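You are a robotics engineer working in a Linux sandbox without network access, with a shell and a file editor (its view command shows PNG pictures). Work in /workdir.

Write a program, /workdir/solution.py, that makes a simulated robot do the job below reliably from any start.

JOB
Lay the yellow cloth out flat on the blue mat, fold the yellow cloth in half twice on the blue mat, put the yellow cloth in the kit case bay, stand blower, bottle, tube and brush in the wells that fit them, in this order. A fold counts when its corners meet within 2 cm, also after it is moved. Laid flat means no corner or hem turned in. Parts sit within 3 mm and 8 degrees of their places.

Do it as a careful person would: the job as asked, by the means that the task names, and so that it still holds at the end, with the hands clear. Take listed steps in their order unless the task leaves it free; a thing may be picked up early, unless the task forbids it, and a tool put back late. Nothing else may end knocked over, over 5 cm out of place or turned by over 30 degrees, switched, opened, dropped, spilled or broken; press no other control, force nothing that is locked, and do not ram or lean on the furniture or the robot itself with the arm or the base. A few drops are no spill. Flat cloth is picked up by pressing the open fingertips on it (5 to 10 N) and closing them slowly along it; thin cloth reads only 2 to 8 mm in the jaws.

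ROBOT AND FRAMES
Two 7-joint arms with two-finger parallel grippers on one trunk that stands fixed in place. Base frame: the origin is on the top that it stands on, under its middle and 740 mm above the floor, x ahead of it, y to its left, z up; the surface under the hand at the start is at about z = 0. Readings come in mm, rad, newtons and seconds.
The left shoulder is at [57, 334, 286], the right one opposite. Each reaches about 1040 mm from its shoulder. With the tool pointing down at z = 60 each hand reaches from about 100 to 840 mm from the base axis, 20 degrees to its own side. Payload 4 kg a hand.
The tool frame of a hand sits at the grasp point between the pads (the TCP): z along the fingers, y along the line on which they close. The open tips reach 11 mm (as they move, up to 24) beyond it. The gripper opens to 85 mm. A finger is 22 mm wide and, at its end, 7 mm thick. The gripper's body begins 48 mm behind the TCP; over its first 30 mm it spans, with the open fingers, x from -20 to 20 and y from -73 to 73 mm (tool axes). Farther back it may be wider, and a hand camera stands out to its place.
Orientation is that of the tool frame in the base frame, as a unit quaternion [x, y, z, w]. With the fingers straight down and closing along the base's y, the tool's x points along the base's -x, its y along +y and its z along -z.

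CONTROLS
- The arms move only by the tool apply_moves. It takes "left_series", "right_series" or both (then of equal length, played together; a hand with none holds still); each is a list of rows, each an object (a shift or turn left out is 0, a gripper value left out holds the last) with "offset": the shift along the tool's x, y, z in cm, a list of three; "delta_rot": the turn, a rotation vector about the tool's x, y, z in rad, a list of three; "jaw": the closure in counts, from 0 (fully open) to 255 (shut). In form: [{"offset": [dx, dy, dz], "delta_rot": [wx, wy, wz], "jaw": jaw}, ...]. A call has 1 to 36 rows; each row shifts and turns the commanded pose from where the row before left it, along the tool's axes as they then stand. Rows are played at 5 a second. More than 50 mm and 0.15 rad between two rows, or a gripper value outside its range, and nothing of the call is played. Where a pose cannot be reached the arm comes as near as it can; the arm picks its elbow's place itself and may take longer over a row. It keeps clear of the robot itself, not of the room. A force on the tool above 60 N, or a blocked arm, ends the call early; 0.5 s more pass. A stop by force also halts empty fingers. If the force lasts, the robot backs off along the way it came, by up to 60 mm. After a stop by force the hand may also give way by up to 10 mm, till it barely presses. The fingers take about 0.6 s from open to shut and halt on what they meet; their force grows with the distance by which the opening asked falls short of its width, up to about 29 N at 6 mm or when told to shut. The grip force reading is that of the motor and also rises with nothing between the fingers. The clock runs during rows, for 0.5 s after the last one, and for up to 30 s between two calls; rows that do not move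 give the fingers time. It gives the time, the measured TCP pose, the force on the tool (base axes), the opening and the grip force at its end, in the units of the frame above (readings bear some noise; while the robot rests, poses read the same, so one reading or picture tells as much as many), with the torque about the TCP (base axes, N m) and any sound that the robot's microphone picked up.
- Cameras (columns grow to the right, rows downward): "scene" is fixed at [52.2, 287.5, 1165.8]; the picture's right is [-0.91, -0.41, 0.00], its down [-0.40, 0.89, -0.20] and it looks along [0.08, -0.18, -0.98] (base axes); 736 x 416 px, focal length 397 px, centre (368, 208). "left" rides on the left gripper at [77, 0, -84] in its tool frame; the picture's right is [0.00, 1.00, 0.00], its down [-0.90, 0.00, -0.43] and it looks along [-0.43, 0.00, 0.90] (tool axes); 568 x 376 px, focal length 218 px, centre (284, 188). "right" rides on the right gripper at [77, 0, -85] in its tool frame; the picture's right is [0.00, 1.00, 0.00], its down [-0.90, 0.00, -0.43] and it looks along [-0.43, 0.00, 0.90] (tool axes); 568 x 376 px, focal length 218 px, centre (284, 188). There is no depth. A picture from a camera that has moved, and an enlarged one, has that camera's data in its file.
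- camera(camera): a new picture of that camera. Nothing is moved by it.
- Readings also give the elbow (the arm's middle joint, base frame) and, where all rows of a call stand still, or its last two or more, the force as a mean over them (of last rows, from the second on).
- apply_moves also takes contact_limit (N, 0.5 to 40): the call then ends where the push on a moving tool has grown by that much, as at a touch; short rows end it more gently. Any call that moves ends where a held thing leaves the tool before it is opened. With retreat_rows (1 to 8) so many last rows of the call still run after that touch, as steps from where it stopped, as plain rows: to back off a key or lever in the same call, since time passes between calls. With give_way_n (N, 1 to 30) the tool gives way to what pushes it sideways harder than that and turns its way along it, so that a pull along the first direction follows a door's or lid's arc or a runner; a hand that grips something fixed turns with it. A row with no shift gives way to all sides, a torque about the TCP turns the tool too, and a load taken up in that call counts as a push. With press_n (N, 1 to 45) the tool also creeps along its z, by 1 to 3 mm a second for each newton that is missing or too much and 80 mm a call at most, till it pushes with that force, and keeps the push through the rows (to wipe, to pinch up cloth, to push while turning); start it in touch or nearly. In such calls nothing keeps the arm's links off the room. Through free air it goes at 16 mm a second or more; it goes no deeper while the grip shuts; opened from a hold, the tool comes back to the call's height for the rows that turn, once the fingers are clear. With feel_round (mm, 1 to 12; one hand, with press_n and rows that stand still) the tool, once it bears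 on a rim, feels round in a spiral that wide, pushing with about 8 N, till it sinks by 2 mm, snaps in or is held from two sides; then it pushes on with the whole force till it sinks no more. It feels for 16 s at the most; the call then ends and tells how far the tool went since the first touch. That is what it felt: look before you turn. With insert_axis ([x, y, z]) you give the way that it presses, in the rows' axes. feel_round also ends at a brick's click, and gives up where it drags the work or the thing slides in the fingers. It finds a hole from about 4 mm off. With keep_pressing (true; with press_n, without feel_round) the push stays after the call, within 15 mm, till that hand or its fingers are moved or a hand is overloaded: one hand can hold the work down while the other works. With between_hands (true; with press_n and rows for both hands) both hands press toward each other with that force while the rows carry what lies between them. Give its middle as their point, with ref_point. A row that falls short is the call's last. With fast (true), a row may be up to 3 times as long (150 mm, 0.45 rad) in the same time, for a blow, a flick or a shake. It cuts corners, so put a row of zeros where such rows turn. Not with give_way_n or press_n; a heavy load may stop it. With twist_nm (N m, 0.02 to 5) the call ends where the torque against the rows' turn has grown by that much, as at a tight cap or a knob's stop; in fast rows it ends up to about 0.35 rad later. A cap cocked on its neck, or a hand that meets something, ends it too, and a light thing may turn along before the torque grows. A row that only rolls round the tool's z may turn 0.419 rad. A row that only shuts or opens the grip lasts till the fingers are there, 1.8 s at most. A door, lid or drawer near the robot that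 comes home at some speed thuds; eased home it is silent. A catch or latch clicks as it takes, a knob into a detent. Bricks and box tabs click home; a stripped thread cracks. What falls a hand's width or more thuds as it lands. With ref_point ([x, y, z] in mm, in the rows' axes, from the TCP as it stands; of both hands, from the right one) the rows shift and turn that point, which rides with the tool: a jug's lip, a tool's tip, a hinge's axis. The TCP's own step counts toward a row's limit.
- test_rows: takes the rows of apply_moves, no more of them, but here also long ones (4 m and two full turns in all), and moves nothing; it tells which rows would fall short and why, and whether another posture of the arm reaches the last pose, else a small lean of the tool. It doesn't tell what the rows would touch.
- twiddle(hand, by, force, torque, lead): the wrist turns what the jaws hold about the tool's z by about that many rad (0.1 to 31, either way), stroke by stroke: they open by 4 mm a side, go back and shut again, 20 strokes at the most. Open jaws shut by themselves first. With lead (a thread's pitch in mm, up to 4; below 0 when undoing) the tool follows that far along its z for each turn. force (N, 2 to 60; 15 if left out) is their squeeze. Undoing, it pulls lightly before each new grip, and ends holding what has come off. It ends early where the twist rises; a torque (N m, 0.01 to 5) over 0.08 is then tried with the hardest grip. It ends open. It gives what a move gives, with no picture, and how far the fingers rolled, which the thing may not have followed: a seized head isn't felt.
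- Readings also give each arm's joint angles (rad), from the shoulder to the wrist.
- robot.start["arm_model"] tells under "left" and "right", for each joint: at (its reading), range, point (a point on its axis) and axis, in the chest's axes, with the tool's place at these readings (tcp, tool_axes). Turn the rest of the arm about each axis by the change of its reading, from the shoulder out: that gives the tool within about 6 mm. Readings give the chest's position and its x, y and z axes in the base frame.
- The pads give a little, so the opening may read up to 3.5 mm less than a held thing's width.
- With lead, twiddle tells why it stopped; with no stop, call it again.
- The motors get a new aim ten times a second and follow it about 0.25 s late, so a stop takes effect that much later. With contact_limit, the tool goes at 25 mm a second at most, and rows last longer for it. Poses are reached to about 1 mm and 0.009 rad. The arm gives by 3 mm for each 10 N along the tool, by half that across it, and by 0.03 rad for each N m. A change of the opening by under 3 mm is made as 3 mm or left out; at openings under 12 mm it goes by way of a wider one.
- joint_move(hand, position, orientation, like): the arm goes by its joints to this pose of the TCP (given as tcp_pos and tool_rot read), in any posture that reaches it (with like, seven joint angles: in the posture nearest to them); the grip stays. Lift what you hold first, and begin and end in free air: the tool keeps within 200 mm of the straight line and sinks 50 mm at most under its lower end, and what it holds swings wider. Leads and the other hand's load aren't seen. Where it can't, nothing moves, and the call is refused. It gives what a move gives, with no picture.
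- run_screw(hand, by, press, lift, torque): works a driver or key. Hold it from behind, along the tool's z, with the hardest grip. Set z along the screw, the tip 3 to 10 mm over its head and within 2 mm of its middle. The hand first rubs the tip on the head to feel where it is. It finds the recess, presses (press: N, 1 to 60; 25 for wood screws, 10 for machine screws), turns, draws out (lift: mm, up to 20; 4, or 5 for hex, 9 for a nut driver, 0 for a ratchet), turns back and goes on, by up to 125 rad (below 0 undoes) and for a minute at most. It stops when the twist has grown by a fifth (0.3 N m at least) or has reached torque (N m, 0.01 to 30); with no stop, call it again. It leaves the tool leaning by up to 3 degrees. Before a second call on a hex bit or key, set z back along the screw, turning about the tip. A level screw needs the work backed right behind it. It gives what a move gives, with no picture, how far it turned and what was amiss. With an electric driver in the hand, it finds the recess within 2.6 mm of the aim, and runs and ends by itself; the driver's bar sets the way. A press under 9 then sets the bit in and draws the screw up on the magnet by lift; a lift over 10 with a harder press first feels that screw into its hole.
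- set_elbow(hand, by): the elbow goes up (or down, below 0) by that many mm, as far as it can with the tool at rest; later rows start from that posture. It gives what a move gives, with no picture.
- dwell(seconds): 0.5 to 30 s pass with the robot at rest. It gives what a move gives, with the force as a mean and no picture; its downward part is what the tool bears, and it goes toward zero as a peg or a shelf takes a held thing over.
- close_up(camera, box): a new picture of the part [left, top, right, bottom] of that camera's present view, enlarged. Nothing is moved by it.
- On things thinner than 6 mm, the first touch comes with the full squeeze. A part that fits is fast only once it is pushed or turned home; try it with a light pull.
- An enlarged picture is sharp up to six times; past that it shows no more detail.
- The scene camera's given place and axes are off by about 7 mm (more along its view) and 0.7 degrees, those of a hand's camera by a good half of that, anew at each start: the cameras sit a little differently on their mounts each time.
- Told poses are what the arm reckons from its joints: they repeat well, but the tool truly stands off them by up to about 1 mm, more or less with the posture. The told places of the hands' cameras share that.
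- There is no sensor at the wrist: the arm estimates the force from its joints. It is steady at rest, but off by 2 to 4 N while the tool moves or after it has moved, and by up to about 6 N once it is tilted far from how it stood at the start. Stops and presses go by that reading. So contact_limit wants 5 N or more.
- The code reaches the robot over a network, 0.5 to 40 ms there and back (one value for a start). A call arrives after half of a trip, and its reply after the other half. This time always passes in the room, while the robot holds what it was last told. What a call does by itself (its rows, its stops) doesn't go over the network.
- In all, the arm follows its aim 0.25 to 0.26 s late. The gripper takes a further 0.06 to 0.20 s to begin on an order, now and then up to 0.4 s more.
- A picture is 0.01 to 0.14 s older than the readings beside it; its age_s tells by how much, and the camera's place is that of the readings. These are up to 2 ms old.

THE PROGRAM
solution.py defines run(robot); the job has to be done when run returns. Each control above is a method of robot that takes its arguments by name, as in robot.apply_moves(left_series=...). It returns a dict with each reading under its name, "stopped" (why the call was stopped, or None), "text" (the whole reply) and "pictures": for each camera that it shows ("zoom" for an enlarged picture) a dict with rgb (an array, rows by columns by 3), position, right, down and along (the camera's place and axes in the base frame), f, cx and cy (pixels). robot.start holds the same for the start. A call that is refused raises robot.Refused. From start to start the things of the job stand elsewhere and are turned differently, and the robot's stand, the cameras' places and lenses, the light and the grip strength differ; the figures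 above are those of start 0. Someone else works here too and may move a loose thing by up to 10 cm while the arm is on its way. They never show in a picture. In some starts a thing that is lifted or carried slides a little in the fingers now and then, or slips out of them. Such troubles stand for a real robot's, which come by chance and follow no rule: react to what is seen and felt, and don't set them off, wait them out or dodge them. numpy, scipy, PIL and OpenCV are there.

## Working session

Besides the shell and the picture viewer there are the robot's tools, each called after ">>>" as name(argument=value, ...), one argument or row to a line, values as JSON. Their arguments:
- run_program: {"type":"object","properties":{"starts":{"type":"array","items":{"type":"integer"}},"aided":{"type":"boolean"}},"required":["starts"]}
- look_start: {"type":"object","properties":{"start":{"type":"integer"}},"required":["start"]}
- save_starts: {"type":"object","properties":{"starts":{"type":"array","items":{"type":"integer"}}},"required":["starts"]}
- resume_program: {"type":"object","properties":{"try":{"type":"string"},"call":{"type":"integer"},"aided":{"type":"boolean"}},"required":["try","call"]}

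Start 0 reads:
clock: 0.0
left_tcp_pos: [468.9, 274.8, 247.8]
left_tool_rot: [0.0, 1.0, 0.0, 0.0]
left_ft_force: [0.0, 0.0, 0.0]
left_wrist_torque: [0.0, 0.0, 0.0]
left_width: 85.1
left_finger_force: 0.0
left_joint angles: [-0.653, 0.625, -1.281, 1.667, 0.618, 1.325, 2.405]
left_elbow: [246.0, 484.9, 630.0]
right_tcp_pos: [454.9, -69.3, 255.9]
right_tool_rot: [-0.002, 1.0, 0.0, 0.001]
right_ft_force: [0.0, 0.0, 0.0]
right_wrist_torque: [0.0, 0.0, 0.0]
right_width: 85.1
right_finger_force: 0.0
right_joint angles: [0.328, 0.464, -0.393, 1.463, 0.183, 1.25, 2.405]
right_elbow: [237.9, -276.0, 662.9]
chest position: [0.1, 0.0, 285.8]
chest axes: [[1.0, -0.0002, 0.0], [0.0002, 1.0, 0.0], [0.0, 0.0, 1.0]]
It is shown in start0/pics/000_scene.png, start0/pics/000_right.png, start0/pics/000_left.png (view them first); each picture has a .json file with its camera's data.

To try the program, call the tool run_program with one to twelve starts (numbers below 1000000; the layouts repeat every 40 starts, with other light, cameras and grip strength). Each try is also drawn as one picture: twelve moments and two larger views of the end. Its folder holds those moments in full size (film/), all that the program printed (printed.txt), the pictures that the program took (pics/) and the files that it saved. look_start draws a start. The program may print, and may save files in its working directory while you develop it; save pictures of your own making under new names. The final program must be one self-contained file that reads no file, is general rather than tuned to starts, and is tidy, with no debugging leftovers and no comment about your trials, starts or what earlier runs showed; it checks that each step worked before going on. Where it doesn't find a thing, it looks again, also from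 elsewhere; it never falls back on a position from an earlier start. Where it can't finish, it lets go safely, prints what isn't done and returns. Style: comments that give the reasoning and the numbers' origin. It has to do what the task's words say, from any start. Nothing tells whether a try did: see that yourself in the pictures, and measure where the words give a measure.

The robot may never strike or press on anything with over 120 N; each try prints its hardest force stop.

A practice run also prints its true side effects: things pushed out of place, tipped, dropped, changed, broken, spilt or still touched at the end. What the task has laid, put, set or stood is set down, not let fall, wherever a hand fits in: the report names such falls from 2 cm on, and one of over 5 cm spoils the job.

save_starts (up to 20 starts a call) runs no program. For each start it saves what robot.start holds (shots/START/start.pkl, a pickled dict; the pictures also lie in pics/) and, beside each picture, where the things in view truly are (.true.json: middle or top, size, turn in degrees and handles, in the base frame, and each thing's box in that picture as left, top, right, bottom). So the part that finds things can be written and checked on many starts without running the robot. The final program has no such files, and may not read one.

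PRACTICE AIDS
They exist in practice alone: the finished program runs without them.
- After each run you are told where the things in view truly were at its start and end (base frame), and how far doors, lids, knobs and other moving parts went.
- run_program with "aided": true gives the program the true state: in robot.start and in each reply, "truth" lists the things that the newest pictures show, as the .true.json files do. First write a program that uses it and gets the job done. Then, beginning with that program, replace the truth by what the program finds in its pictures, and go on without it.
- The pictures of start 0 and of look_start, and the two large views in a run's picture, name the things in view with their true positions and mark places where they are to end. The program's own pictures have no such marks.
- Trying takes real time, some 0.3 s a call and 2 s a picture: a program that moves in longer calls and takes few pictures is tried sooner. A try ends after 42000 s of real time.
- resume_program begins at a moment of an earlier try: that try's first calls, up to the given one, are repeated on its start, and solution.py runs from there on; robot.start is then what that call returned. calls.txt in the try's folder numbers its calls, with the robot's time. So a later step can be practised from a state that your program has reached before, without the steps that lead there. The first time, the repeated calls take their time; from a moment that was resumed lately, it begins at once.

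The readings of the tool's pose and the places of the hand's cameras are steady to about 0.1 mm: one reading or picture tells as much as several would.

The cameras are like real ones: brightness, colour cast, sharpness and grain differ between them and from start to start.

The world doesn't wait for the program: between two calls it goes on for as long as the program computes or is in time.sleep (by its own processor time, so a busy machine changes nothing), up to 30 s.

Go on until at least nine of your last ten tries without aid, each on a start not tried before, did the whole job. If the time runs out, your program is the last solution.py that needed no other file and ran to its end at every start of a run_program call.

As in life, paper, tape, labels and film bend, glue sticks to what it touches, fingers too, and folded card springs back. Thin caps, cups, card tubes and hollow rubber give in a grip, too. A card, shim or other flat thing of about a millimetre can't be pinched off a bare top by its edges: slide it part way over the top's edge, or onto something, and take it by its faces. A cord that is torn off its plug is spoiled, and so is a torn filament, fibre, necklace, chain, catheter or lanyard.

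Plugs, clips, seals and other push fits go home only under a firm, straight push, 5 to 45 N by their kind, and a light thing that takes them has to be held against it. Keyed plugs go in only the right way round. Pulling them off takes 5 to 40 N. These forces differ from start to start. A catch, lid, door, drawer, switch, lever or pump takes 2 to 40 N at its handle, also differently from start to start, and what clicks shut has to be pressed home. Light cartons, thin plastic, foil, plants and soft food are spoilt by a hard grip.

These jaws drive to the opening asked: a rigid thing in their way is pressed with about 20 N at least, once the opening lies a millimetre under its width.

```bash
cd /workdir && ls -laR . | head -50 && for f in start0/pics/*.json; do echo $f; cat $f; echo; done; nproc; free -g; python3 -c "import cv2, scipy, numpy, sys; print(cv2.__version__, scipy.__version__, numpy.__version__, sys.version)"
```

```text
.:
total 16
drwxr-xr-x  4 agent agent 4096 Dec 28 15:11 .
drwxr-xr-x 22 root  root  4096 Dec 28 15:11 ..
drwxr-xr-x  2 agent agent 4096 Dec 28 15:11 pics
drwxr-xr-x  3 agent agent 4096 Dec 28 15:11 start0

./pics:
total 8
drwxr-xr-x 2 agent agent 4096 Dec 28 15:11 .
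drwxr-xr-x 4 agent agent 4096 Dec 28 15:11 ..

./start0:
total 12
drwxr-xr-x 3 agent agent 4096 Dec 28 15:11 .
drwxr-xr-x 4 agent agent 4096 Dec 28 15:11 ..
drwxr-xr-x 2 agent agent 4096 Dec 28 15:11 pics

./start0/pics:
total 948
drwxr-xr-x 2 agent agent   4096 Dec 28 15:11 .
drwxr-xr-x 3 agent agent   4096 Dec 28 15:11 ..
-rw-r--r-- 1 agent agent    194 Jan  1  1970 000_left.json
-rw-r--r-- 1 agent agent 262226 Jan  1  1970 000_left.png
-rw-r--r-- 1 agent agent    191 Jan  1  1970 000_right.json
-rw-r--r-- 1 agent agent 279000 Jan  1  1970 000_right.png
-rw-r--r-- 1 agent agent    194 Jan  1  1970 000_scene.json
-rw-r--r-- 1 agent agent 398807 Jan  1  1970 000_scene.png
start0/pics/000_left.json
{"position": [391.6, 274.3, 332.8], "right": [0.0008, 1.0, -0.0009], "down": [0.9028, -0.0003, 0.4302], "along": [0.4302, -0.0012, -0.9027], "f": 217.8, "cx": 284.0, "cy": 188.0, "age_s": 0.016}
start0/pics/000_right.json
{"position": [377.7, -69.9, 340.2], "right": [-0.0038, 1.0, -0.0003], "down": [0.9018, 0.0036, 0.432], "along": [0.432, 0.0014, -0.9019], "f": 217.8, "cx": 284.0, "cy": 188.0, "age_s": 0.016}
start0/pics/000_scene.json
{"position": [52.2, 287.5, 1165.8], "right": [-0.9121, -0.41, 0.0], "down": [-0.4017, 0.8936, -0.2004], "along": [0.0822, -0.1828, -0.9797], "f": 397.3, "cx": 368.0, "cy": 208.0, "age_s": 0.052}
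2
               total        used        free      shared  buff/cache   available
Mem:               3           0           3           0           0           3
Swap:              0           0           0
4.12.0 1.16.1 2.3.5 3.13.15 (main, Aug  5 2026, 12:25:43) [GCC 15.3.0]
```

View /workdir/start0/pics/000_scene.png

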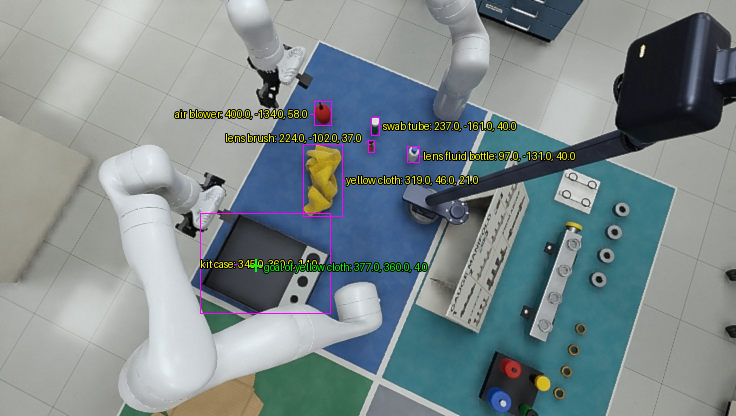

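View /workdir/start0/pics/000_right.png

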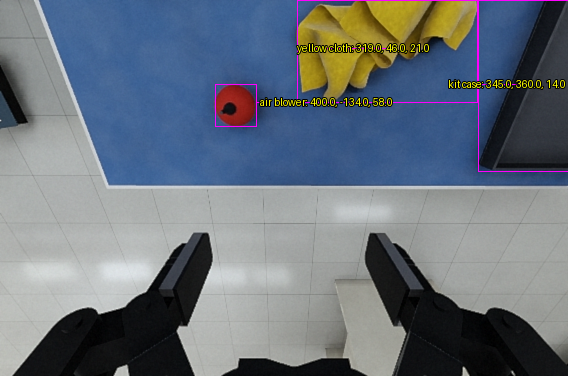

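View /workdir/start0/pics/000_left.png

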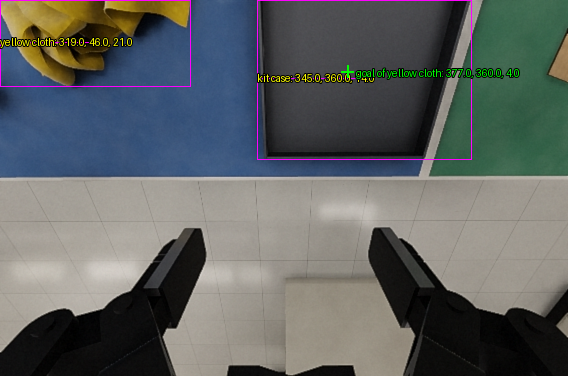

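>>> save_starts(
  starts=[0,1,2,3,4,5,6,7,8,9,10,11,12,13,14,15,16,17,18,19],
)

```text
shots/0: start.pkl, pics/000_scene.true.json, pics/000_right.true.json, pics/000_left.true.json
shots/1: start.pkl, pics/000_scene.true.json, pics/000_right.true.json, pics/000_left.true.json
shots/2: start.pkl, pics/000_scene.true.json, pics/000_right.true.json, pics/000_left.true.json
shots/3: start.pkl, pics/000_scene.true.json, pics/000_right.true.json, pics/000_left.true.json
shots/4: start.pkl, pics/000_scene.true.json, pics/000_right.true.json, pics/000_left.true.json
shots/5: start.pkl, pics/000_scene.true.json, pics/000_right.true.json, pics/000_left.true.json
shots/6: start.pkl, pics/000_scene.true.json, pics/000_right.true.json, pics/000_left.true.json
shots/7: start.pkl, pics/000_scene.true.json, pics/000_right.true.json, pics/000_left.true.json
shots/8: start.pkl, pics/000_scene.true.json, pics/000_right.true.json, pics/000_left.true.json
shots/9: start.pkl, pics/000_scene.true.json, pics/000_right.true.json, pics/000_left.true.json
shots/10: start.pkl, pics/000_scene.true.json, pics/000_right.true.json, pics/000_left.true.json
shots/11: start.pkl, pics/000_scene.true.json, pics/000_right.true.json, pics/000_left.true.json
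shots/12: start.pkl, pics/000_scene.true.json, pics/000_right.true.json, pics/000_left.true.json
shots/13: start.pkl, pics/000_scene.true.json, pics/000_right.true.json, pics/000_left.true.json
shots/14: start.pkl, pics/000_scene.true.json, pics/000_right.true.json, pics/000_left.true.json
shots/15: start.pkl, pics/000_scene.true.json, pics/000_right.true.json, pics/000_left.true.json
shots/16: start.pkl, pics/000_scene.true.json, pics/000_right.true.json, pics/000_left.true.json
shots/17: start.pkl, pics/000_scene.true.json, pics/000_right.true.json, pics/000_left.true.json
shots/18: start.pkl, pics/000_scene.true.json, pics/000_right.true.json, pics/000_left.true.json
shots/19: start.pkl, pics/000_scene.true.json, pics/000_right.true.json, pics/000_left.true.json
```

```bash
cd /workdir; ls -R shots | head -40; cat shots/0/pics/*.true.json
```

```text
shots:
0
1
10
11
12
13
14
15
16
17
18
19
2
3
4
5
6
7
8
9

shots/0:
pics
start.pkl

shots/0/pics:
000_left.json
000_left.png
000_left.true.json
000_right.json
000_right.png
000_right.true.json
000_scene.json
000_scene.png
000_scene.true.json

shots/1:
pics
start.pkl
{"time_s": 0.0, "things": [{"name": "yellow cloth", "centre": [319.0, 46.0, 21.0], "corners": [[385.0, -47.0, 1.0], [334.0, 154.0, 1.0], [258.0, 116.0, 18.0], [311.0, -55.0, 9.0]], "top_z": 65.0, "own_corners": [[385.0, -47.0, 1.0], [312.0, 16.0, 10.0], [334.0, 154.0, 1.0], [312.0, -10.0, 38.0]], "lies_open": 0.19, "box": [0, 0, 190, 86]}, {"name": "blue mat", "top": [235.0, 60.0, 0.0], "size": [864.0, 594.0], "yaw": 90.0}, {"name": "kit case bay", "top": [377.0, 360.0, 4.0], "size": [218.0, 220.0], "yaw": 90.0}, {"name": "air blower", "centre": [400.0, -134.0, 58.0], "size": [50.0, 50.0, 116.0], "yaw": 28.0, "tilt": 0, "foot_top_z": [0.0, 116.0]}, {"name": "lens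 fluid bottle", "centre": [97.0, -131.0, 40.0], "size": [30.0, 30.0, 80.0], "yaw": -44.0, "tilt": 0, "foot_top_z": [0.0, 80.0]}, {"name": "swab tube", "centre": [237.0, -161.0, 40.0], "size": [24.0, 24.0, 80.0], "yaw": 1.0, "tilt": 0, "foot_top_z": [0.0, 80.0]}, {"name": "lens brush", "centre": [224.0, -102.0, 37.0], "size": [16.0, 16.0, 74.0], "yaw": 115.0, "tilt": 0, "foot_top_z": [0.0, 74.0]}, {"name": "kit case", "centre": [345.0, 360.0, 14.0], "size": [230.0, 296.0, 28.0], "yaw": 90.0, "tilt": 0, "foot_top_z": [0.0, 28.0], "box": [257, 0, 471, 159]}]}{"time_s": 0.0, "things": [{"name": "yellow cloth", "centre": [319.0, 46.0, 21.0], "corners": [[385.0, -47.0, 1.0], [334.0, 154.0, 1.0], [258.0, 116.0, 18.0], [311.0, -55.0, 9.0]], "top_z": 65.0, "own_corners": [[385.0, -47.0, 1.0], [312.0, 16.0, 10.0], [334.0, 154.0, 1.0], [312.0, -10.0, 38.0]], "lies_open": 0.19, "box": [297, 0, 477, 102]}, {"name": "blue mat", "top": [235.0, 60.0, 0.0], "size": [864.0, 594.0], "yaw": 90.0}, {"name": "kit case bay", "top": [377.0, 360.0, 4.0], "size": [218.0, 220.0], "yaw": 90.0}, {"name": "air blower", "centre": [400.0, -134.0, 58.0], "size": [50.0, 50.0, 116.0], "yaw": 28.0, "tilt": 0, "foot_top_z": [0.0, 116.0], "box": [215, 84, 256, 126]}, {"name": "lens fluid bottle", "centre": [97.0, -131.0, 40.0], "size": [30.0, 30.0, 80.0], "yaw": -44.0, "tilt": 0, "foot_top_z": [0.0, 80.0]}, {"name": "swab tube", "centre": [237.0, -161.0, 40.0], "size": [24.0, 24.0, 80.0], "yaw": 1.0, "tilt": 0, "foot_top_z": [0.0, 80.0]}, {"name": "lens brush", "centre": [224.0, -102.0, 37.0], "size": [16.0, 16.0, 74.0], "yaw": 115.0, "tilt": 0, "foot_top_z": [0.0, 74.0]}, {"name": "kit case", "centre": [345.0, 360.0, 14.0], "size": [230.0, 296.0, 28.0], "yaw": 90.0, "tilt": 0, "foot_top_z": [0.0, 28.0], "box":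 [478, 0, 568, 171]}]}{"time_s": 0.0, "things": [{"name": "yellow cloth", "centre": [319.0, 46.0, 21.0], "corners": [[385.0, -47.0, 1.0], [334.0, 154.0, 1.0], [258.0, 116.0, 18.0], [311.0, -55.0, 9.0]], "top_z": 65.0, "own_corners": [[385.0, -47.0, 1.0], [312.0, 16.0, 10.0], [334.0, 154.0, 1.0], [312.0, -10.0, 38.0]], "lies_open": 0.19, "box": [303, 144, 342, 216]}, {"name": "blue mat", "top": [235.0, 60.0, 0.0], "size": [864.0, 594.0], "yaw": 90.0}, {"name": "kit case bay", "top": [377.0, 360.0, 4.0], "size": [218.0, 220.0], "yaw": 90.0}, {"name": "air blower", "centre": [400.0, -134.0, 58.0], "size": [50.0, 50.0, 116.0], "yaw": 28.0, "tilt": 0, "foot_top_z": [0.0, 116.0], "box": [314, 101, 331, 125]}, {"name": "lens fluid bottle", "centre": [97.0, -131.0, 40.0], "size": [30.0, 30.0, 80.0], "yaw": -44.0, "tilt": 0, "foot_top_z": [0.0, 80.0], "box": [407, 146, 419, 162]}, {"name": "swab tube", "centre": [237.0, -161.0, 40.0], "size": [24.0, 24.0, 80.0], "yaw": 1.0, "tilt": 0, "foot_top_z": [0.0, 80.0], "box": [371, 117, 379, 135]}, {"name": "lens brush", "centre": [224.0, -102.0, 37.0], "size": [16.0, 16.0, 74.0], "yaw": 115.0, "tilt": 0, "foot_top_z": [0.0, 74.0], "box": [368, 140, 374, 152]}, {"name": "kit case", "centre": [345.0, 360.0, 14.0], "size": [230.0, 296.0, 28.0], "yaw": 90.0, "tilt": 0, "foot_top_z": [0.0, 28.0], "box": [200, 213, 330, 313]}]}
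```

>>> save_starts(
  starts=[20,21,22,23,24,25,26,27],
)

```text
shots/20: start.pkl, pics/000_scene.true.json, pics/000_right.true.json, pics/000_left.true.json
shots/21: start.pkl, pics/000_scene.true.json, pics/000_right.true.json, pics/000_left.true.json
shots/22: start.pkl, pics/000_scene.true.json, pics/000_right.true.json, pics/000_left.true.json
shots/23: start.pkl, pics/000_scene.true.json, pics/000_right.true.json, pics/000_left.true.json
shots/24: start.pkl, pics/000_scene.true.json, pics/000_right.true.json, pics/000_left.true.json
shots/25: start.pkl, pics/000_scene.true.json, pics/000_right.true.json, pics/000_left.true.json
shots/26: start.pkl, pics/000_scene.true.json, pics/000_right.true.json, pics/000_left.true.json
shots/27: start.pkl, pics/000_scene.true.json, pics/000_right.true.json, pics/000_left.true.json
```

```bash
cd /workdir; cat > summ.py <<'E'
import json,glob,sys,pickle
for s in sorted(int(p.split('/')[1]) for p in glob.glob('shots/*')):
    t=json.load(open(f'shots/{s}/pics/000_scene.true.json'))['things']
    print('==',s)
    for x in t:
        n=x['name']
        if n=='yellow cloth': print('  cloth',x['centre'],x['top_z'],x['own_corners'],x['lies_open'])
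        else: print('  ',n,x.get('centre',x.get('top')),x['size'],x['yaw'],x.get('tilt',''))
E
python3 summ.py | head -150
python3 -c "
import pickle
d=pickle.load(open('shots/0/start.pkl','rb'))
for k,v in d.items():
    if k!='pictures': print(k,repr(v))
print({k:{a:(b if a!='rgb' else b.shape) for a,b in v.items()} for k,v in d['pictures'].items()})
"
```

```text
== 0
  cloth [319.0, 46.0, 21.0] 65.0 [[385.0, -47.0, 1.0], [312.0, 16.0, 10.0], [334.0, 154.0, 1.0], [312.0, -10.0, 38.0]] 0.19
   blue mat [235.0, 60.0, 0.0] [864.0, 594.0] 90.0 
   kit case bay [377.0, 360.0, 4.0] [218.0, 220.0] 90.0 
   air blower [400.0, -134.0, 58.0] [50.0, 50.0, 116.0] 28.0 0
   lens fluid bottle [97.0, -131.0, 40.0] [30.0, 30.0, 80.0] -44.0 0
   swab tube [237.0, -161.0, 40.0] [24.0, 24.0, 80.0] 1.0 0
   lens brush [224.0, -102.0, 37.0] [16.0, 16.0, 74.0] 115.0 0
   kit case [345.0, 360.0, 14.0] [230.0, 296.0, 28.0] 90.0 0
== 1
  cloth [298.0, 83.0, 17.0] 58.0 [[328.0, -38.0, 1.0], [286.0, 32.0, 3.0], [342.0, 224.0, 1.0], [261.0, 42.0, 1.0]] 0.24
   blue mat [235.0, 60.0, 0.0] [864.0, 594.0] 90.0 
   kit case bay [377.0, 360.0, 4.0] [218.0, 220.0] 90.0 
   air blower [396.0, -29.0, 58.0] [50.0, 50.0, 116.0] 94.0 0
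   lens fluid bottle [80.0, -216.0, 40.0] [30.0, 30.0, 80.0] -86.0 0
   swab tube [363.0, -270.0, 40.0] [24.0, 24.0, 80.0] -148.0 0
   lens brush [250.0, -196.0, 37.0] [16.0, 16.0, 74.0] 102.0 0
   kit case [345.0, 360.0, 14.0] [230.0, 296.0, 28.0] 90.0 0
== 2
  cloth [273.0, 1.0, 21.0] 76.0 [[309.0, -126.0, 13.0], [248.0, -37.0, 10.0], [297.0, 45.0, 7.0], [269.0, -45.0, 60.0]] 0.2
   blue mat [185.0, 10.0, 0.0] [864.0, 594.0] 90.0 
   kit case bay [327.0, 310.0, 4.0] [218.0, 220.0] 90.0 
   air blower [396.0, -251.0, 58.0] [50.0, 50.0, 116.0] -44.0 0
   lens fluid bottle [412.0, -384.0, 40.0] [30.0, 30.0, 80.0] 19.0 0
   swab tube [46.0, -131.0, 40.0] [24.0, 24.0, 80.0] -120.0 0
   lens brush [201.0, -206.0, 37.0] [16.0, 16.0, 74.0] 86.0 0
   kit case [295.0, 310.0, 14.0] [230.0, 296.0, 28.0] 90.0 0
== 3
  cloth [255.0, 40.0, 21.0] 71.0 [[256.0, -81.0, 4.0], [222.0, 6.0, 10.0], [290.0, 100.0, 4.0], [206.0, 3.0, 49.0]] 0.18
   blue mat [235.0, 60.0, 0.0] [864.0, 594.0] 90.0 
   kit case bay [377.0, 360.0, 4.0] [218.0, 220.0] 90.0 
   air blower [189.0, -106.0, 58.0] [50.0, 50.0, 116.0] 153.0 0
   lens fluid bottle [280.0, -133.0, 40.0] [30.0, 30.0, 80.0] 126.0 0
   swab tube [252.0, -305.0, 40.0] [24.0, 24.0, 80.0] 128.0 0
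   lens brush [285.0, -212.0, 37.0] [16.0, 16.0, 74.0] 59.0 0
   kit case [345.0, 360.0, 14.0] [230.0, 296.0, 28.0] 90.0 0
== 4
  cloth [285.0, 27.0, 18.0] 58.0 [[267.0, -112.0, 1.0], [261.0, 0.0, 1.0], [373.0, 108.0, 1.0], [237.0, 2.0, 38.0]] 0.22
   blue mat [235.0, 60.0, 0.0] [864.0, 594.0] 90.0 
   kit case bay [377.0, 360.0, 4.0] [218.0, 220.0] 90.0 
   air blower [192.0, -271.0, 58.0] [50.0, 50.0, 116.0] -70.0 0
   lens fluid bottle [250.0, -170.0, 40.0] [30.0, 30.0, 80.0] -110.0 0
   swab tube [285.0, -221.0, 40.0] [24.0, 24.0, 80.0] -170.0 0
   lens brush [298.0, -118.0, 37.0] [16.0, 16.0, 74.0] 76.0 0
   kit case [345.0, 360.0, 14.0] [230.0, 296.0, 28.0] 90.0 0
== 5
  cloth [264.0, -15.0, 20.0] 70.0 [[259.0, -145.0, 1.0], [236.0, -44.0, 10.0], [298.0, 28.0, 5.0], [286.0, -54.0, 50.0]] 0.18
   blue mat [185.0, 10.0, 0.0] [864.0, 594.0] 90.0 
   kit case bay [327.0, 310.0, 4.0] [218.0, 220.0] 90.0 
   air blower [339.0, -102.0, 58.0] [50.0, 50.0, 116.0] 26.0 0
   lens fluid bottle [426.0, -239.0, 40.0] [30.0, 30.0, 80.0] 144.0 0
   swab tube [268.0, -306.0, 40.0] [24.0, 24.0, 80.0] -110.0 0
   lens brush [169.0, -170.0, 37.0] [16.0, 16.0, 74.0] 63.0 0
   kit case [295.0, 310.0, 14.0] [230.0, 296.0, 28.0] 90.0 0
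== 6
  cloth [315.0, 42.0, 19.0] 63.0 [[336.0, -80.0, 13.0], [301.0, 7.0, 1.0], [380.0, 123.0, 1.0], [253.0, 9.0, 11.0]] 0.22
   blue mat [235.0, 60.0, 0.0] [864.0, 594.0] 90.0 
   kit case bay [377.0, 360.0, 4.0] [218.0, 220.0] 90.0 
   air blower [221.0, -201.0, 58.0] [50.0, 50.0, 116.0] -140.0 0
   lens fluid bottle [385.0, -224.0, 40.0] [30.0, 30.0, 80.0] -7.0 0
   swab tube [321.0, -176.0, 40.0] [24.0, 24.0, 80.0] 85.0 0
   lens brush [290.0, -248.0, 37.0] [16.0, 16.0, 74.0] 128.0 0
   kit case [345.0, 360.0, 14.0] [230.0, 296.0, 28.0] 90.0 0
== 7
  cloth [151.0, 13.0, 16.0] 53.0 [[188.0, -117.0, 23.0], [144.0, -30.0, 5.0], [210.0, 137.0, 2.0], [99.0, -32.0, 5.0]] 0.27
   blue mat [185.0, 10.0, 0.0] [864.0, 594.0] 90.0 
   kit case bay [327.0, 310.0, 4.0] [218.0, 220.0] 90.0 
   air blower [186.0, -356.0, 58.0] [50.0, 50.0, 116.0] 137.0 0
   lens fluid bottle [274.0, -254.0, 40.0] [30.0, 30.0, 80.0] -109.0 0
   swab tube [152.0, -164.0, 40.0] [24.0, 24.0, 80.0] 114.0 0
   lens brush [120.0, -238.0, 37.0] [16.0, 16.0, 74.0] 111.0 0
   kit case [295.0, 310.0, 14.0] [230.0, 296.0, 28.0] 90.0 0
== 8
  cloth [318.0, -51.0, 19.0] 59.0 [[386.0, -146.0, 16.0], [318.0, -59.0, 1.0], [273.0, 98.0, 1.0], [288.0, -78.0, 9.0]] 0.21
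   blue mat [235.0, -40.0, 0.0] [864.0, 594.0] 90.0 
   kit case bay [377.0, 260.0, 4.0] [218.0, 220.0] 90.0 
   air blower [402.0, -325.0, 58.0] [50.0, 50.0, 116.0] -111.0 0
   lens fluid bottle [351.0, -184.0, 40.0] [30.0, 30.0, 80.0] -45.0 0
   swab tube [226.0, -263.0, 40.0] [24.0, 24.0, 80.0] 89.0 0
   lens brush [249.0, -305.0, 37.0] [16.0, 16.0, 74.0] 94.0 0
   kit case [345.0, 260.0, 14.0] [230.0, 296.0, 28.0] 90.0 0
== 9
  cloth [304.0, 16.0, 18.0] 66.0 [[306.0, -109.0, 1.0], [266.0, -16.0, 11.0], [333.0, 63.0, 2.0], [362.0, 23.0, 50.0]] 0.22
   blue mat [235.0, 60.0, 0.0] [864.0, 594.0] 90.0 
   kit case bay [377.0, 360.0, 4.0] [218.0, 220.0] 90.0 
   air blower [147.0, -138.0, 58.0] [50.0, 50.0, 116.0] 155.0 0
   lens fluid bottle [365.0, -323.0, 40.0] [30.0, 30.0, 80.0] 116.0 0
   swab tube [263.0, -244.0, 40.0] [24.0, 24.0, 80.0] -110.0 0
   lens brush [350.0, -198.0, 37.0] [16.0, 16.0, 74.0] 56.0 0
   kit case [345.0, 360.0, 14.0] [230.0, 296.0, 28.0] 90.0 0
== 10
  cloth [242.0, 54.0, 19.0] 66.0 [[236.0, -81.0, 1.0], [215.0, 17.0, 10.0], [236.0, 93.0, 6.0], [209.0, 32.0, 49.0]] 0.19
   blue mat [235.0, 60.0, 0.0] [864.0, 594.0] 90.0 
   kit case bay [377.0, 360.0, 4.0] [218.0, 220.0] 90.0 
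   air blower [162.0, -264.0, 58.0] [50.0, 50.0, 116.0] -33.0 0
   lens fluid bottle [440.0, -172.0, 40.0] [30.0, 30.0, 80.0] 172.0 0
   swab tube [395.0, -12.0, 40.0] [24.0, 24.0, 80.0] -86.0 0
   lens brush [320.0, -190.0, 37.0] [16.0, 16.0, 74.0] 83.0 0
   kit case [345.0, 360.0, 14.0] [230.0, 296.0, 28.0] 90.0 0
== 11
  cloth [256.0, -31.0, 16.0] 58.0 [[302.0, -169.0, 1.0], [236.0, -82.0, 2.0], [288.0, 77.0, 1.0], [283.0, -52.0, 34.0]] 0.25
   blue mat [235.0, -40.0, 0.0] [864.0, 594.0] 90.0 
   kit case bay [377.0, 260.0, 4.0] [218.0, 220.0] 90.0 
   air blower [179.0, -324.0, 58.0] [50.0, 50.0, 116.0] -146.0 0
   lens fluid bottle [153.0, -167.0, 40.0] [30.0, 30.0, 80.0] 176.0 0
   swab tube [273.0, -245.0, 40.0] [24.0, 24.0, 80.0] -76.0 0
   lens brush [294.0, -288.0, 37.0] [16.0, 16.0, 74.0] 58.0 0
   kit case [345.0, 260.0, 14.0] [230.0, 296.0, 28.0] 90.0 0
== 12
  cloth [307.0, -77.0, 16.0] 52.0 [[299.0, -204.0, 12.0], [291.0, -107.0, 5.0], [370.0, 62.0, 1.0], [335.0, -115.0, 37.0]] 0.24
   blue mat [235.0, -40.0, 0.0] [864.0, 594.0] 90.0 
   kit case bay [377.0, 260.0, 4.0] [218.0, 220.0] 90.0 
   air blower [448.0, -372.0, 58.0] [50.0, 50.0, 116.0] 38.0 0
   lens fluid bottle [440.0, -241.0, 40.0] [30.0, 30.0, 80.0] -161.0 0
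   swab tube [317.0, -394.0, 40.0] [24.0, 24.0, 80.0] 141.0 0
   lens brush [173.0, -206.0, 37.0] [16.0, 16.0, 74.0] 128.0 0
   kit case [345.0, 260.0, 14.0] [230.0, 296.0, 28.0] 90.0 0
== 13
  cloth [311.0, 38.0, 16.0] 54.0 [[295.0, -82.0, 3.0], [310.0, 14.0, 1.0], [376.0, 149.0, 1.0], [411.0, 33.0, 1.0]] 0.23
   blue mat [235.0, 60.0, 0.0] [864.0, 594.0] 90.0 
   kit case bay [377.0, 360.0, 4.0] [218.0, 220.0] 90.0 
   air blower [351.0, -286.0, 58.0] [50.0, 50.0, 116.0] -116.0 0
   lens fluid bottle [360.0, -63.0, 40.0] [30.0, 30.0, 80.0] 93.0 0
   swab tube [306.0, -160.0, 40.0] [24.0, 24.0, 80.0] -5.0 0
   lens brush [364.0, -167.0, 37.0] [16.0, 16.0, 74.0] 66.0 0
   kit case [345.0, 360.0, 14.0] [230.0, 296.0, 28.0] 90.0 0
== 14
  cloth [241.0, 30.0, 20.0] 71.0 [[245.0, -88.0, 1.0], [227.0, 0.0, 11.0], [276.0, 157.0, 1.0], [225.0, 10.0, 47.0]] 0.19
   blue mat [235.0, 60.0, 0.0] [864.0, 594.0] 90.0 
   kit case bay [377.0, 360.0, 4.0] [218.0, 220.0] 90.0 
   air blower [390.0, -135.0, 58.0] [50.0, 50.0, 116.0] 34.0 0
   lens fluid bottle [441.0, -220.0, 40.0] [30.0, 30.0, 80.0] 33.0 0
   swab tube [324.0, -277.0, 40.0] [24.0, 24.0, 80.0] 137.0 0
   lens brush [232.0, -165.0, 37.0] [16.0, 16.0, 74.0] 56.0 0
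   kit case [345.0, 360.0, 14.0] [230.0, 296.0, 28.0] 90.0 0
== 15
  cloth [261.0, 12.0, 18.0] 65.0 [[320.0, -97.0, 1.0], [251.0, -15.0, 4.0], [283.0, 103.0, 1.0], [332.0, 10.0, 26.0]] 0.21
   blue mat [235.0, 10.0, 0.0] [864.0, 594.0] 90.0 
   kit case bay [377.0, 310.0, 4.0] [218.0, 220.0] 90.0 
   air blower [366.0, -163.0, 58.0] [50.0, 50.0, 116.0] -156.0 0
   lens fluid bottle [155.0, -372.0, 40.0] [30.0, 30.0, 80.0] -91.0 0
   swab tube [341.0, -233.0, 40.0] [24.0, 24.0, 80.0] -153.0 0
   lens brush [176.0, -283.0, 37.0] [16.0, 16.0, 74.0] 96.0 0
   kit case [345.0, 310.0, 14.0] [230.0, 296.0, 28.0] 90.0 0
== 16
  cloth [251.0, -16.0, 21.0] 72.0 [[243.0, -154.0, 3.0], [222.0, -57.0, 10.0], [270.0, 33.0, 6.0], [230.0, -71.0, 47.0]] 0.19
   blue mat [235.0, 60.0, 0.0] [864.0, 594.0] 90.0 
   kit case bay [377.0, 360.0, 4.0] [218.0, 220.0] 90.0 
   air blower [405.0, -76.0, 58.0] [50.0, 50.0, 116.0] -61.0 0
   lens fluid bottle [302.0, -304.0, 40.0] [30.0, 30.0, 80.0] 122.0 0
stopped None
text 'clock: 0.0\nleft_tcp_pos: [468.9, 274.8, 247.8]\nleft_tool_rot: [0.0, 1.0, 0.0, 0.0]\nleft_ft_force: [0.0, 0.0, 0.0]\nleft_wrist_torque: [0.0, 0.0, 0.0]\nleft_width: 85.1\nleft_finger_force: 0.0\nleft_joint angles: [-0.653, 0.625, -1.281, 1.667, 0.618, 1.325, 2.405]\nleft_elbow: [246.0, 484.9, 630.0]\nright_tcp_pos: [454.9, -69.3, 255.9]\nright_tool_rot: [-0.002, 1.0, 0.0, 0.001]\nright_ft_force: [0.0, 0.0, 0.0]\nright_wrist_torque: [0.0, 0.0, 0.0]\nright_width: 85.1\nright_finger_force: 0.0\nright_joint angles: [0.328, 0.464, -0.393, 1.463, 0.183, 1.25, 2.405]\nright_elbow: [237.9, -276.0, 662.9]\nchest position: [0.1, 0.0, 285.8]\nchest axes: [[1.0, -0.0002, 0.0], [0.0002, 1.0, 0.0], [0.0, 0.0, 1.0]]'
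clock 0.0
left_tcp_pos [468.9, 274.8, 247.8]
left_tool_rot [0.0, 1.0, 0.0, 0.0]
left_ft_force [0.0, 0.0, 0.0]
left_wrist_torque [0.0, 0.0, 0.0]
left_width 85.1
left_finger_force 0.0
left_joint angles [-0.653, 0.625, -1.281, 1.667, 0.618, 1.325, 2.405]
left_elbow [246.0, 484.9, 630.0]
right_tcp_pos [454.9, -69.3, 255.9]
right_tool_rot [-0.002, 1.0, 0.0, 0.001]
right_ft_force [0.0, 0.0, 0.0]
right_wrist_torque [0.0, 0.0, 0.0]
right_width 85.1
right_finger_force 0.0
right_joint angles [0.328, 0.464, -0.393, 1.463, 0.183, 1.25, 2.405]
right_elbow [237.9, -276.0, 662.9]
chest position [0.1, 0.0, 285.8]
chest axes [[1.0, -0.0002, 0.0], [0.0002, 1.0, 0.0], [0.0, 0.0, 1.0]]
arm_model {'left': {'at': [-0.6531, 0.62553, -1.28125, 1.66609, 0.61697, 1.32436, 2.40541], 'range': [[-3.05433, 3.05433], [-2.19911, 2.19911], [-3.05433, 3.05433], [0.03491, 2.53073], [-3.05433, 3.05433], [-2.04204, 2.04204], [-3.05433, 3.05433]], 'point': [[60.0, 330.0, -128.3], [56.7, 334.3, 0.0], [150.7, 414.2, 170.6], [245.7, 484.6, 344.7], [392.6, 344.4, 297.5], [468.6, 275.2, 271.7], [468.6, 275.1, 104.2]], 'axis': [[0.0, 0.0, -1.0], [-0.6077, 0.7942, 0.0], [0.465, 0.3559, 0.8106], [0.4434, 0.6989, -0.5612], [0.7186, -0.6514, -0.2436], [0.6716, 0.7409, 0.0], [0.0002, -0.0003, -1.0]], 'slides': [False, False, False, False, False, False, False], 'tcp': [468.6, 275.0, -37.8], 'tool_axes': [[-1.0, 0.0003, -0.0002], [0.0003, 1.0, -0.0003], [0.0002, -0.0003, -1.0]]}, 'right': {'at': [0.32777, 0.46391, -0.39322, 1.46293, 0.18309, 1.24913, 2.40454], 'range': [[-3.05433, 3.05433], [-2.19911, 2.19911], [-3.05433, 3.05433], [0.03491, 2.53073], [-3.05433, 3.05433], [-2.04204, 2.04204], [-3.05433, 3.05433]], 'point': [[60.0, -330.0, -128.3], [61.7, -335.1, 0.0], [152.9, -310.8, 188.2], [238.0, -275.7, 377.4], [380.1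, -137.3, 313.0], [454.2, -69.3, 279.7], [454.4, -69.2, 112.2]], 'axis': [[0.0, 0.0, 1.0], [-0.3219, 0.9468, 0.0], [-0.4236, -0.144, -0.8944], [-0.6217, 0.7643, 0.1714], [-0.7006, -0.6405, 0.3145], [-0.6751, 0.7377, -0.0014], [-0.0022, 0.0, 1.0]], 'slides': [False, False, False, False, False, False, False], 'tcp': [454.8, -69.2, -29.8], 'tool_axes': [[-1.0, -0.0041, -0.0022], [-0.0041, 1.0, 0.0], [0.0022, 0.0, -1.0]]}}
{'scene': {'position': array([  52.2,  287.5, 1165.8]), 'right': array([-0.9121, -0.41  ,  0.    ]), 'down': array([-0.4017,  0.8936, -0.2004]), 'along': array([ 0.0822, -0.1828, -0.9797]), 'f': 397.3, 'cx': 368.0, 'cy': 208.0, 'age_s': 0.052, 'rgb': (416, 736, 3)}, 'right': {'position': array([377.7, -69.9, 340.2]), 'right': array([-3.8e-03,  1.0e+00, -3.0e-04]), 'down': array([0.9018, 0.0036, 0.432 ]), 'along': array([ 0.432 ,  0.0014, -0.9019]), 'f': 217.8, 'cx': 284.0, 'cy': 188.0, 'age_s': 0.016, 'rgb': (376, 568, 3)}, 'left': {'position': array([391.6, 274.3, 332.8]), 'right': array([ 8.e-04,  1.e+00, -9.e-04]), 'down': array([ 9.028e-01, -3.000e-04,  4.302e-01]), 'along': array([ 0.4302, -0.0012, -0.9027]), 'f': 217.8, 'cx': 284.0, 'cy': 188.0, 'age_s': 0.016, 'rgb': (376, 568, 3)}}Traceback (most recent call last):
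  File "/workdir/summ.py", line 8, in <module>
    else: print('  ',n,x.get('centre',x.get('top')),x['size'],x['yaw'],x.get('tilt',''))
                                                    ~^^^^^^^^
KeyError: 'size'
```

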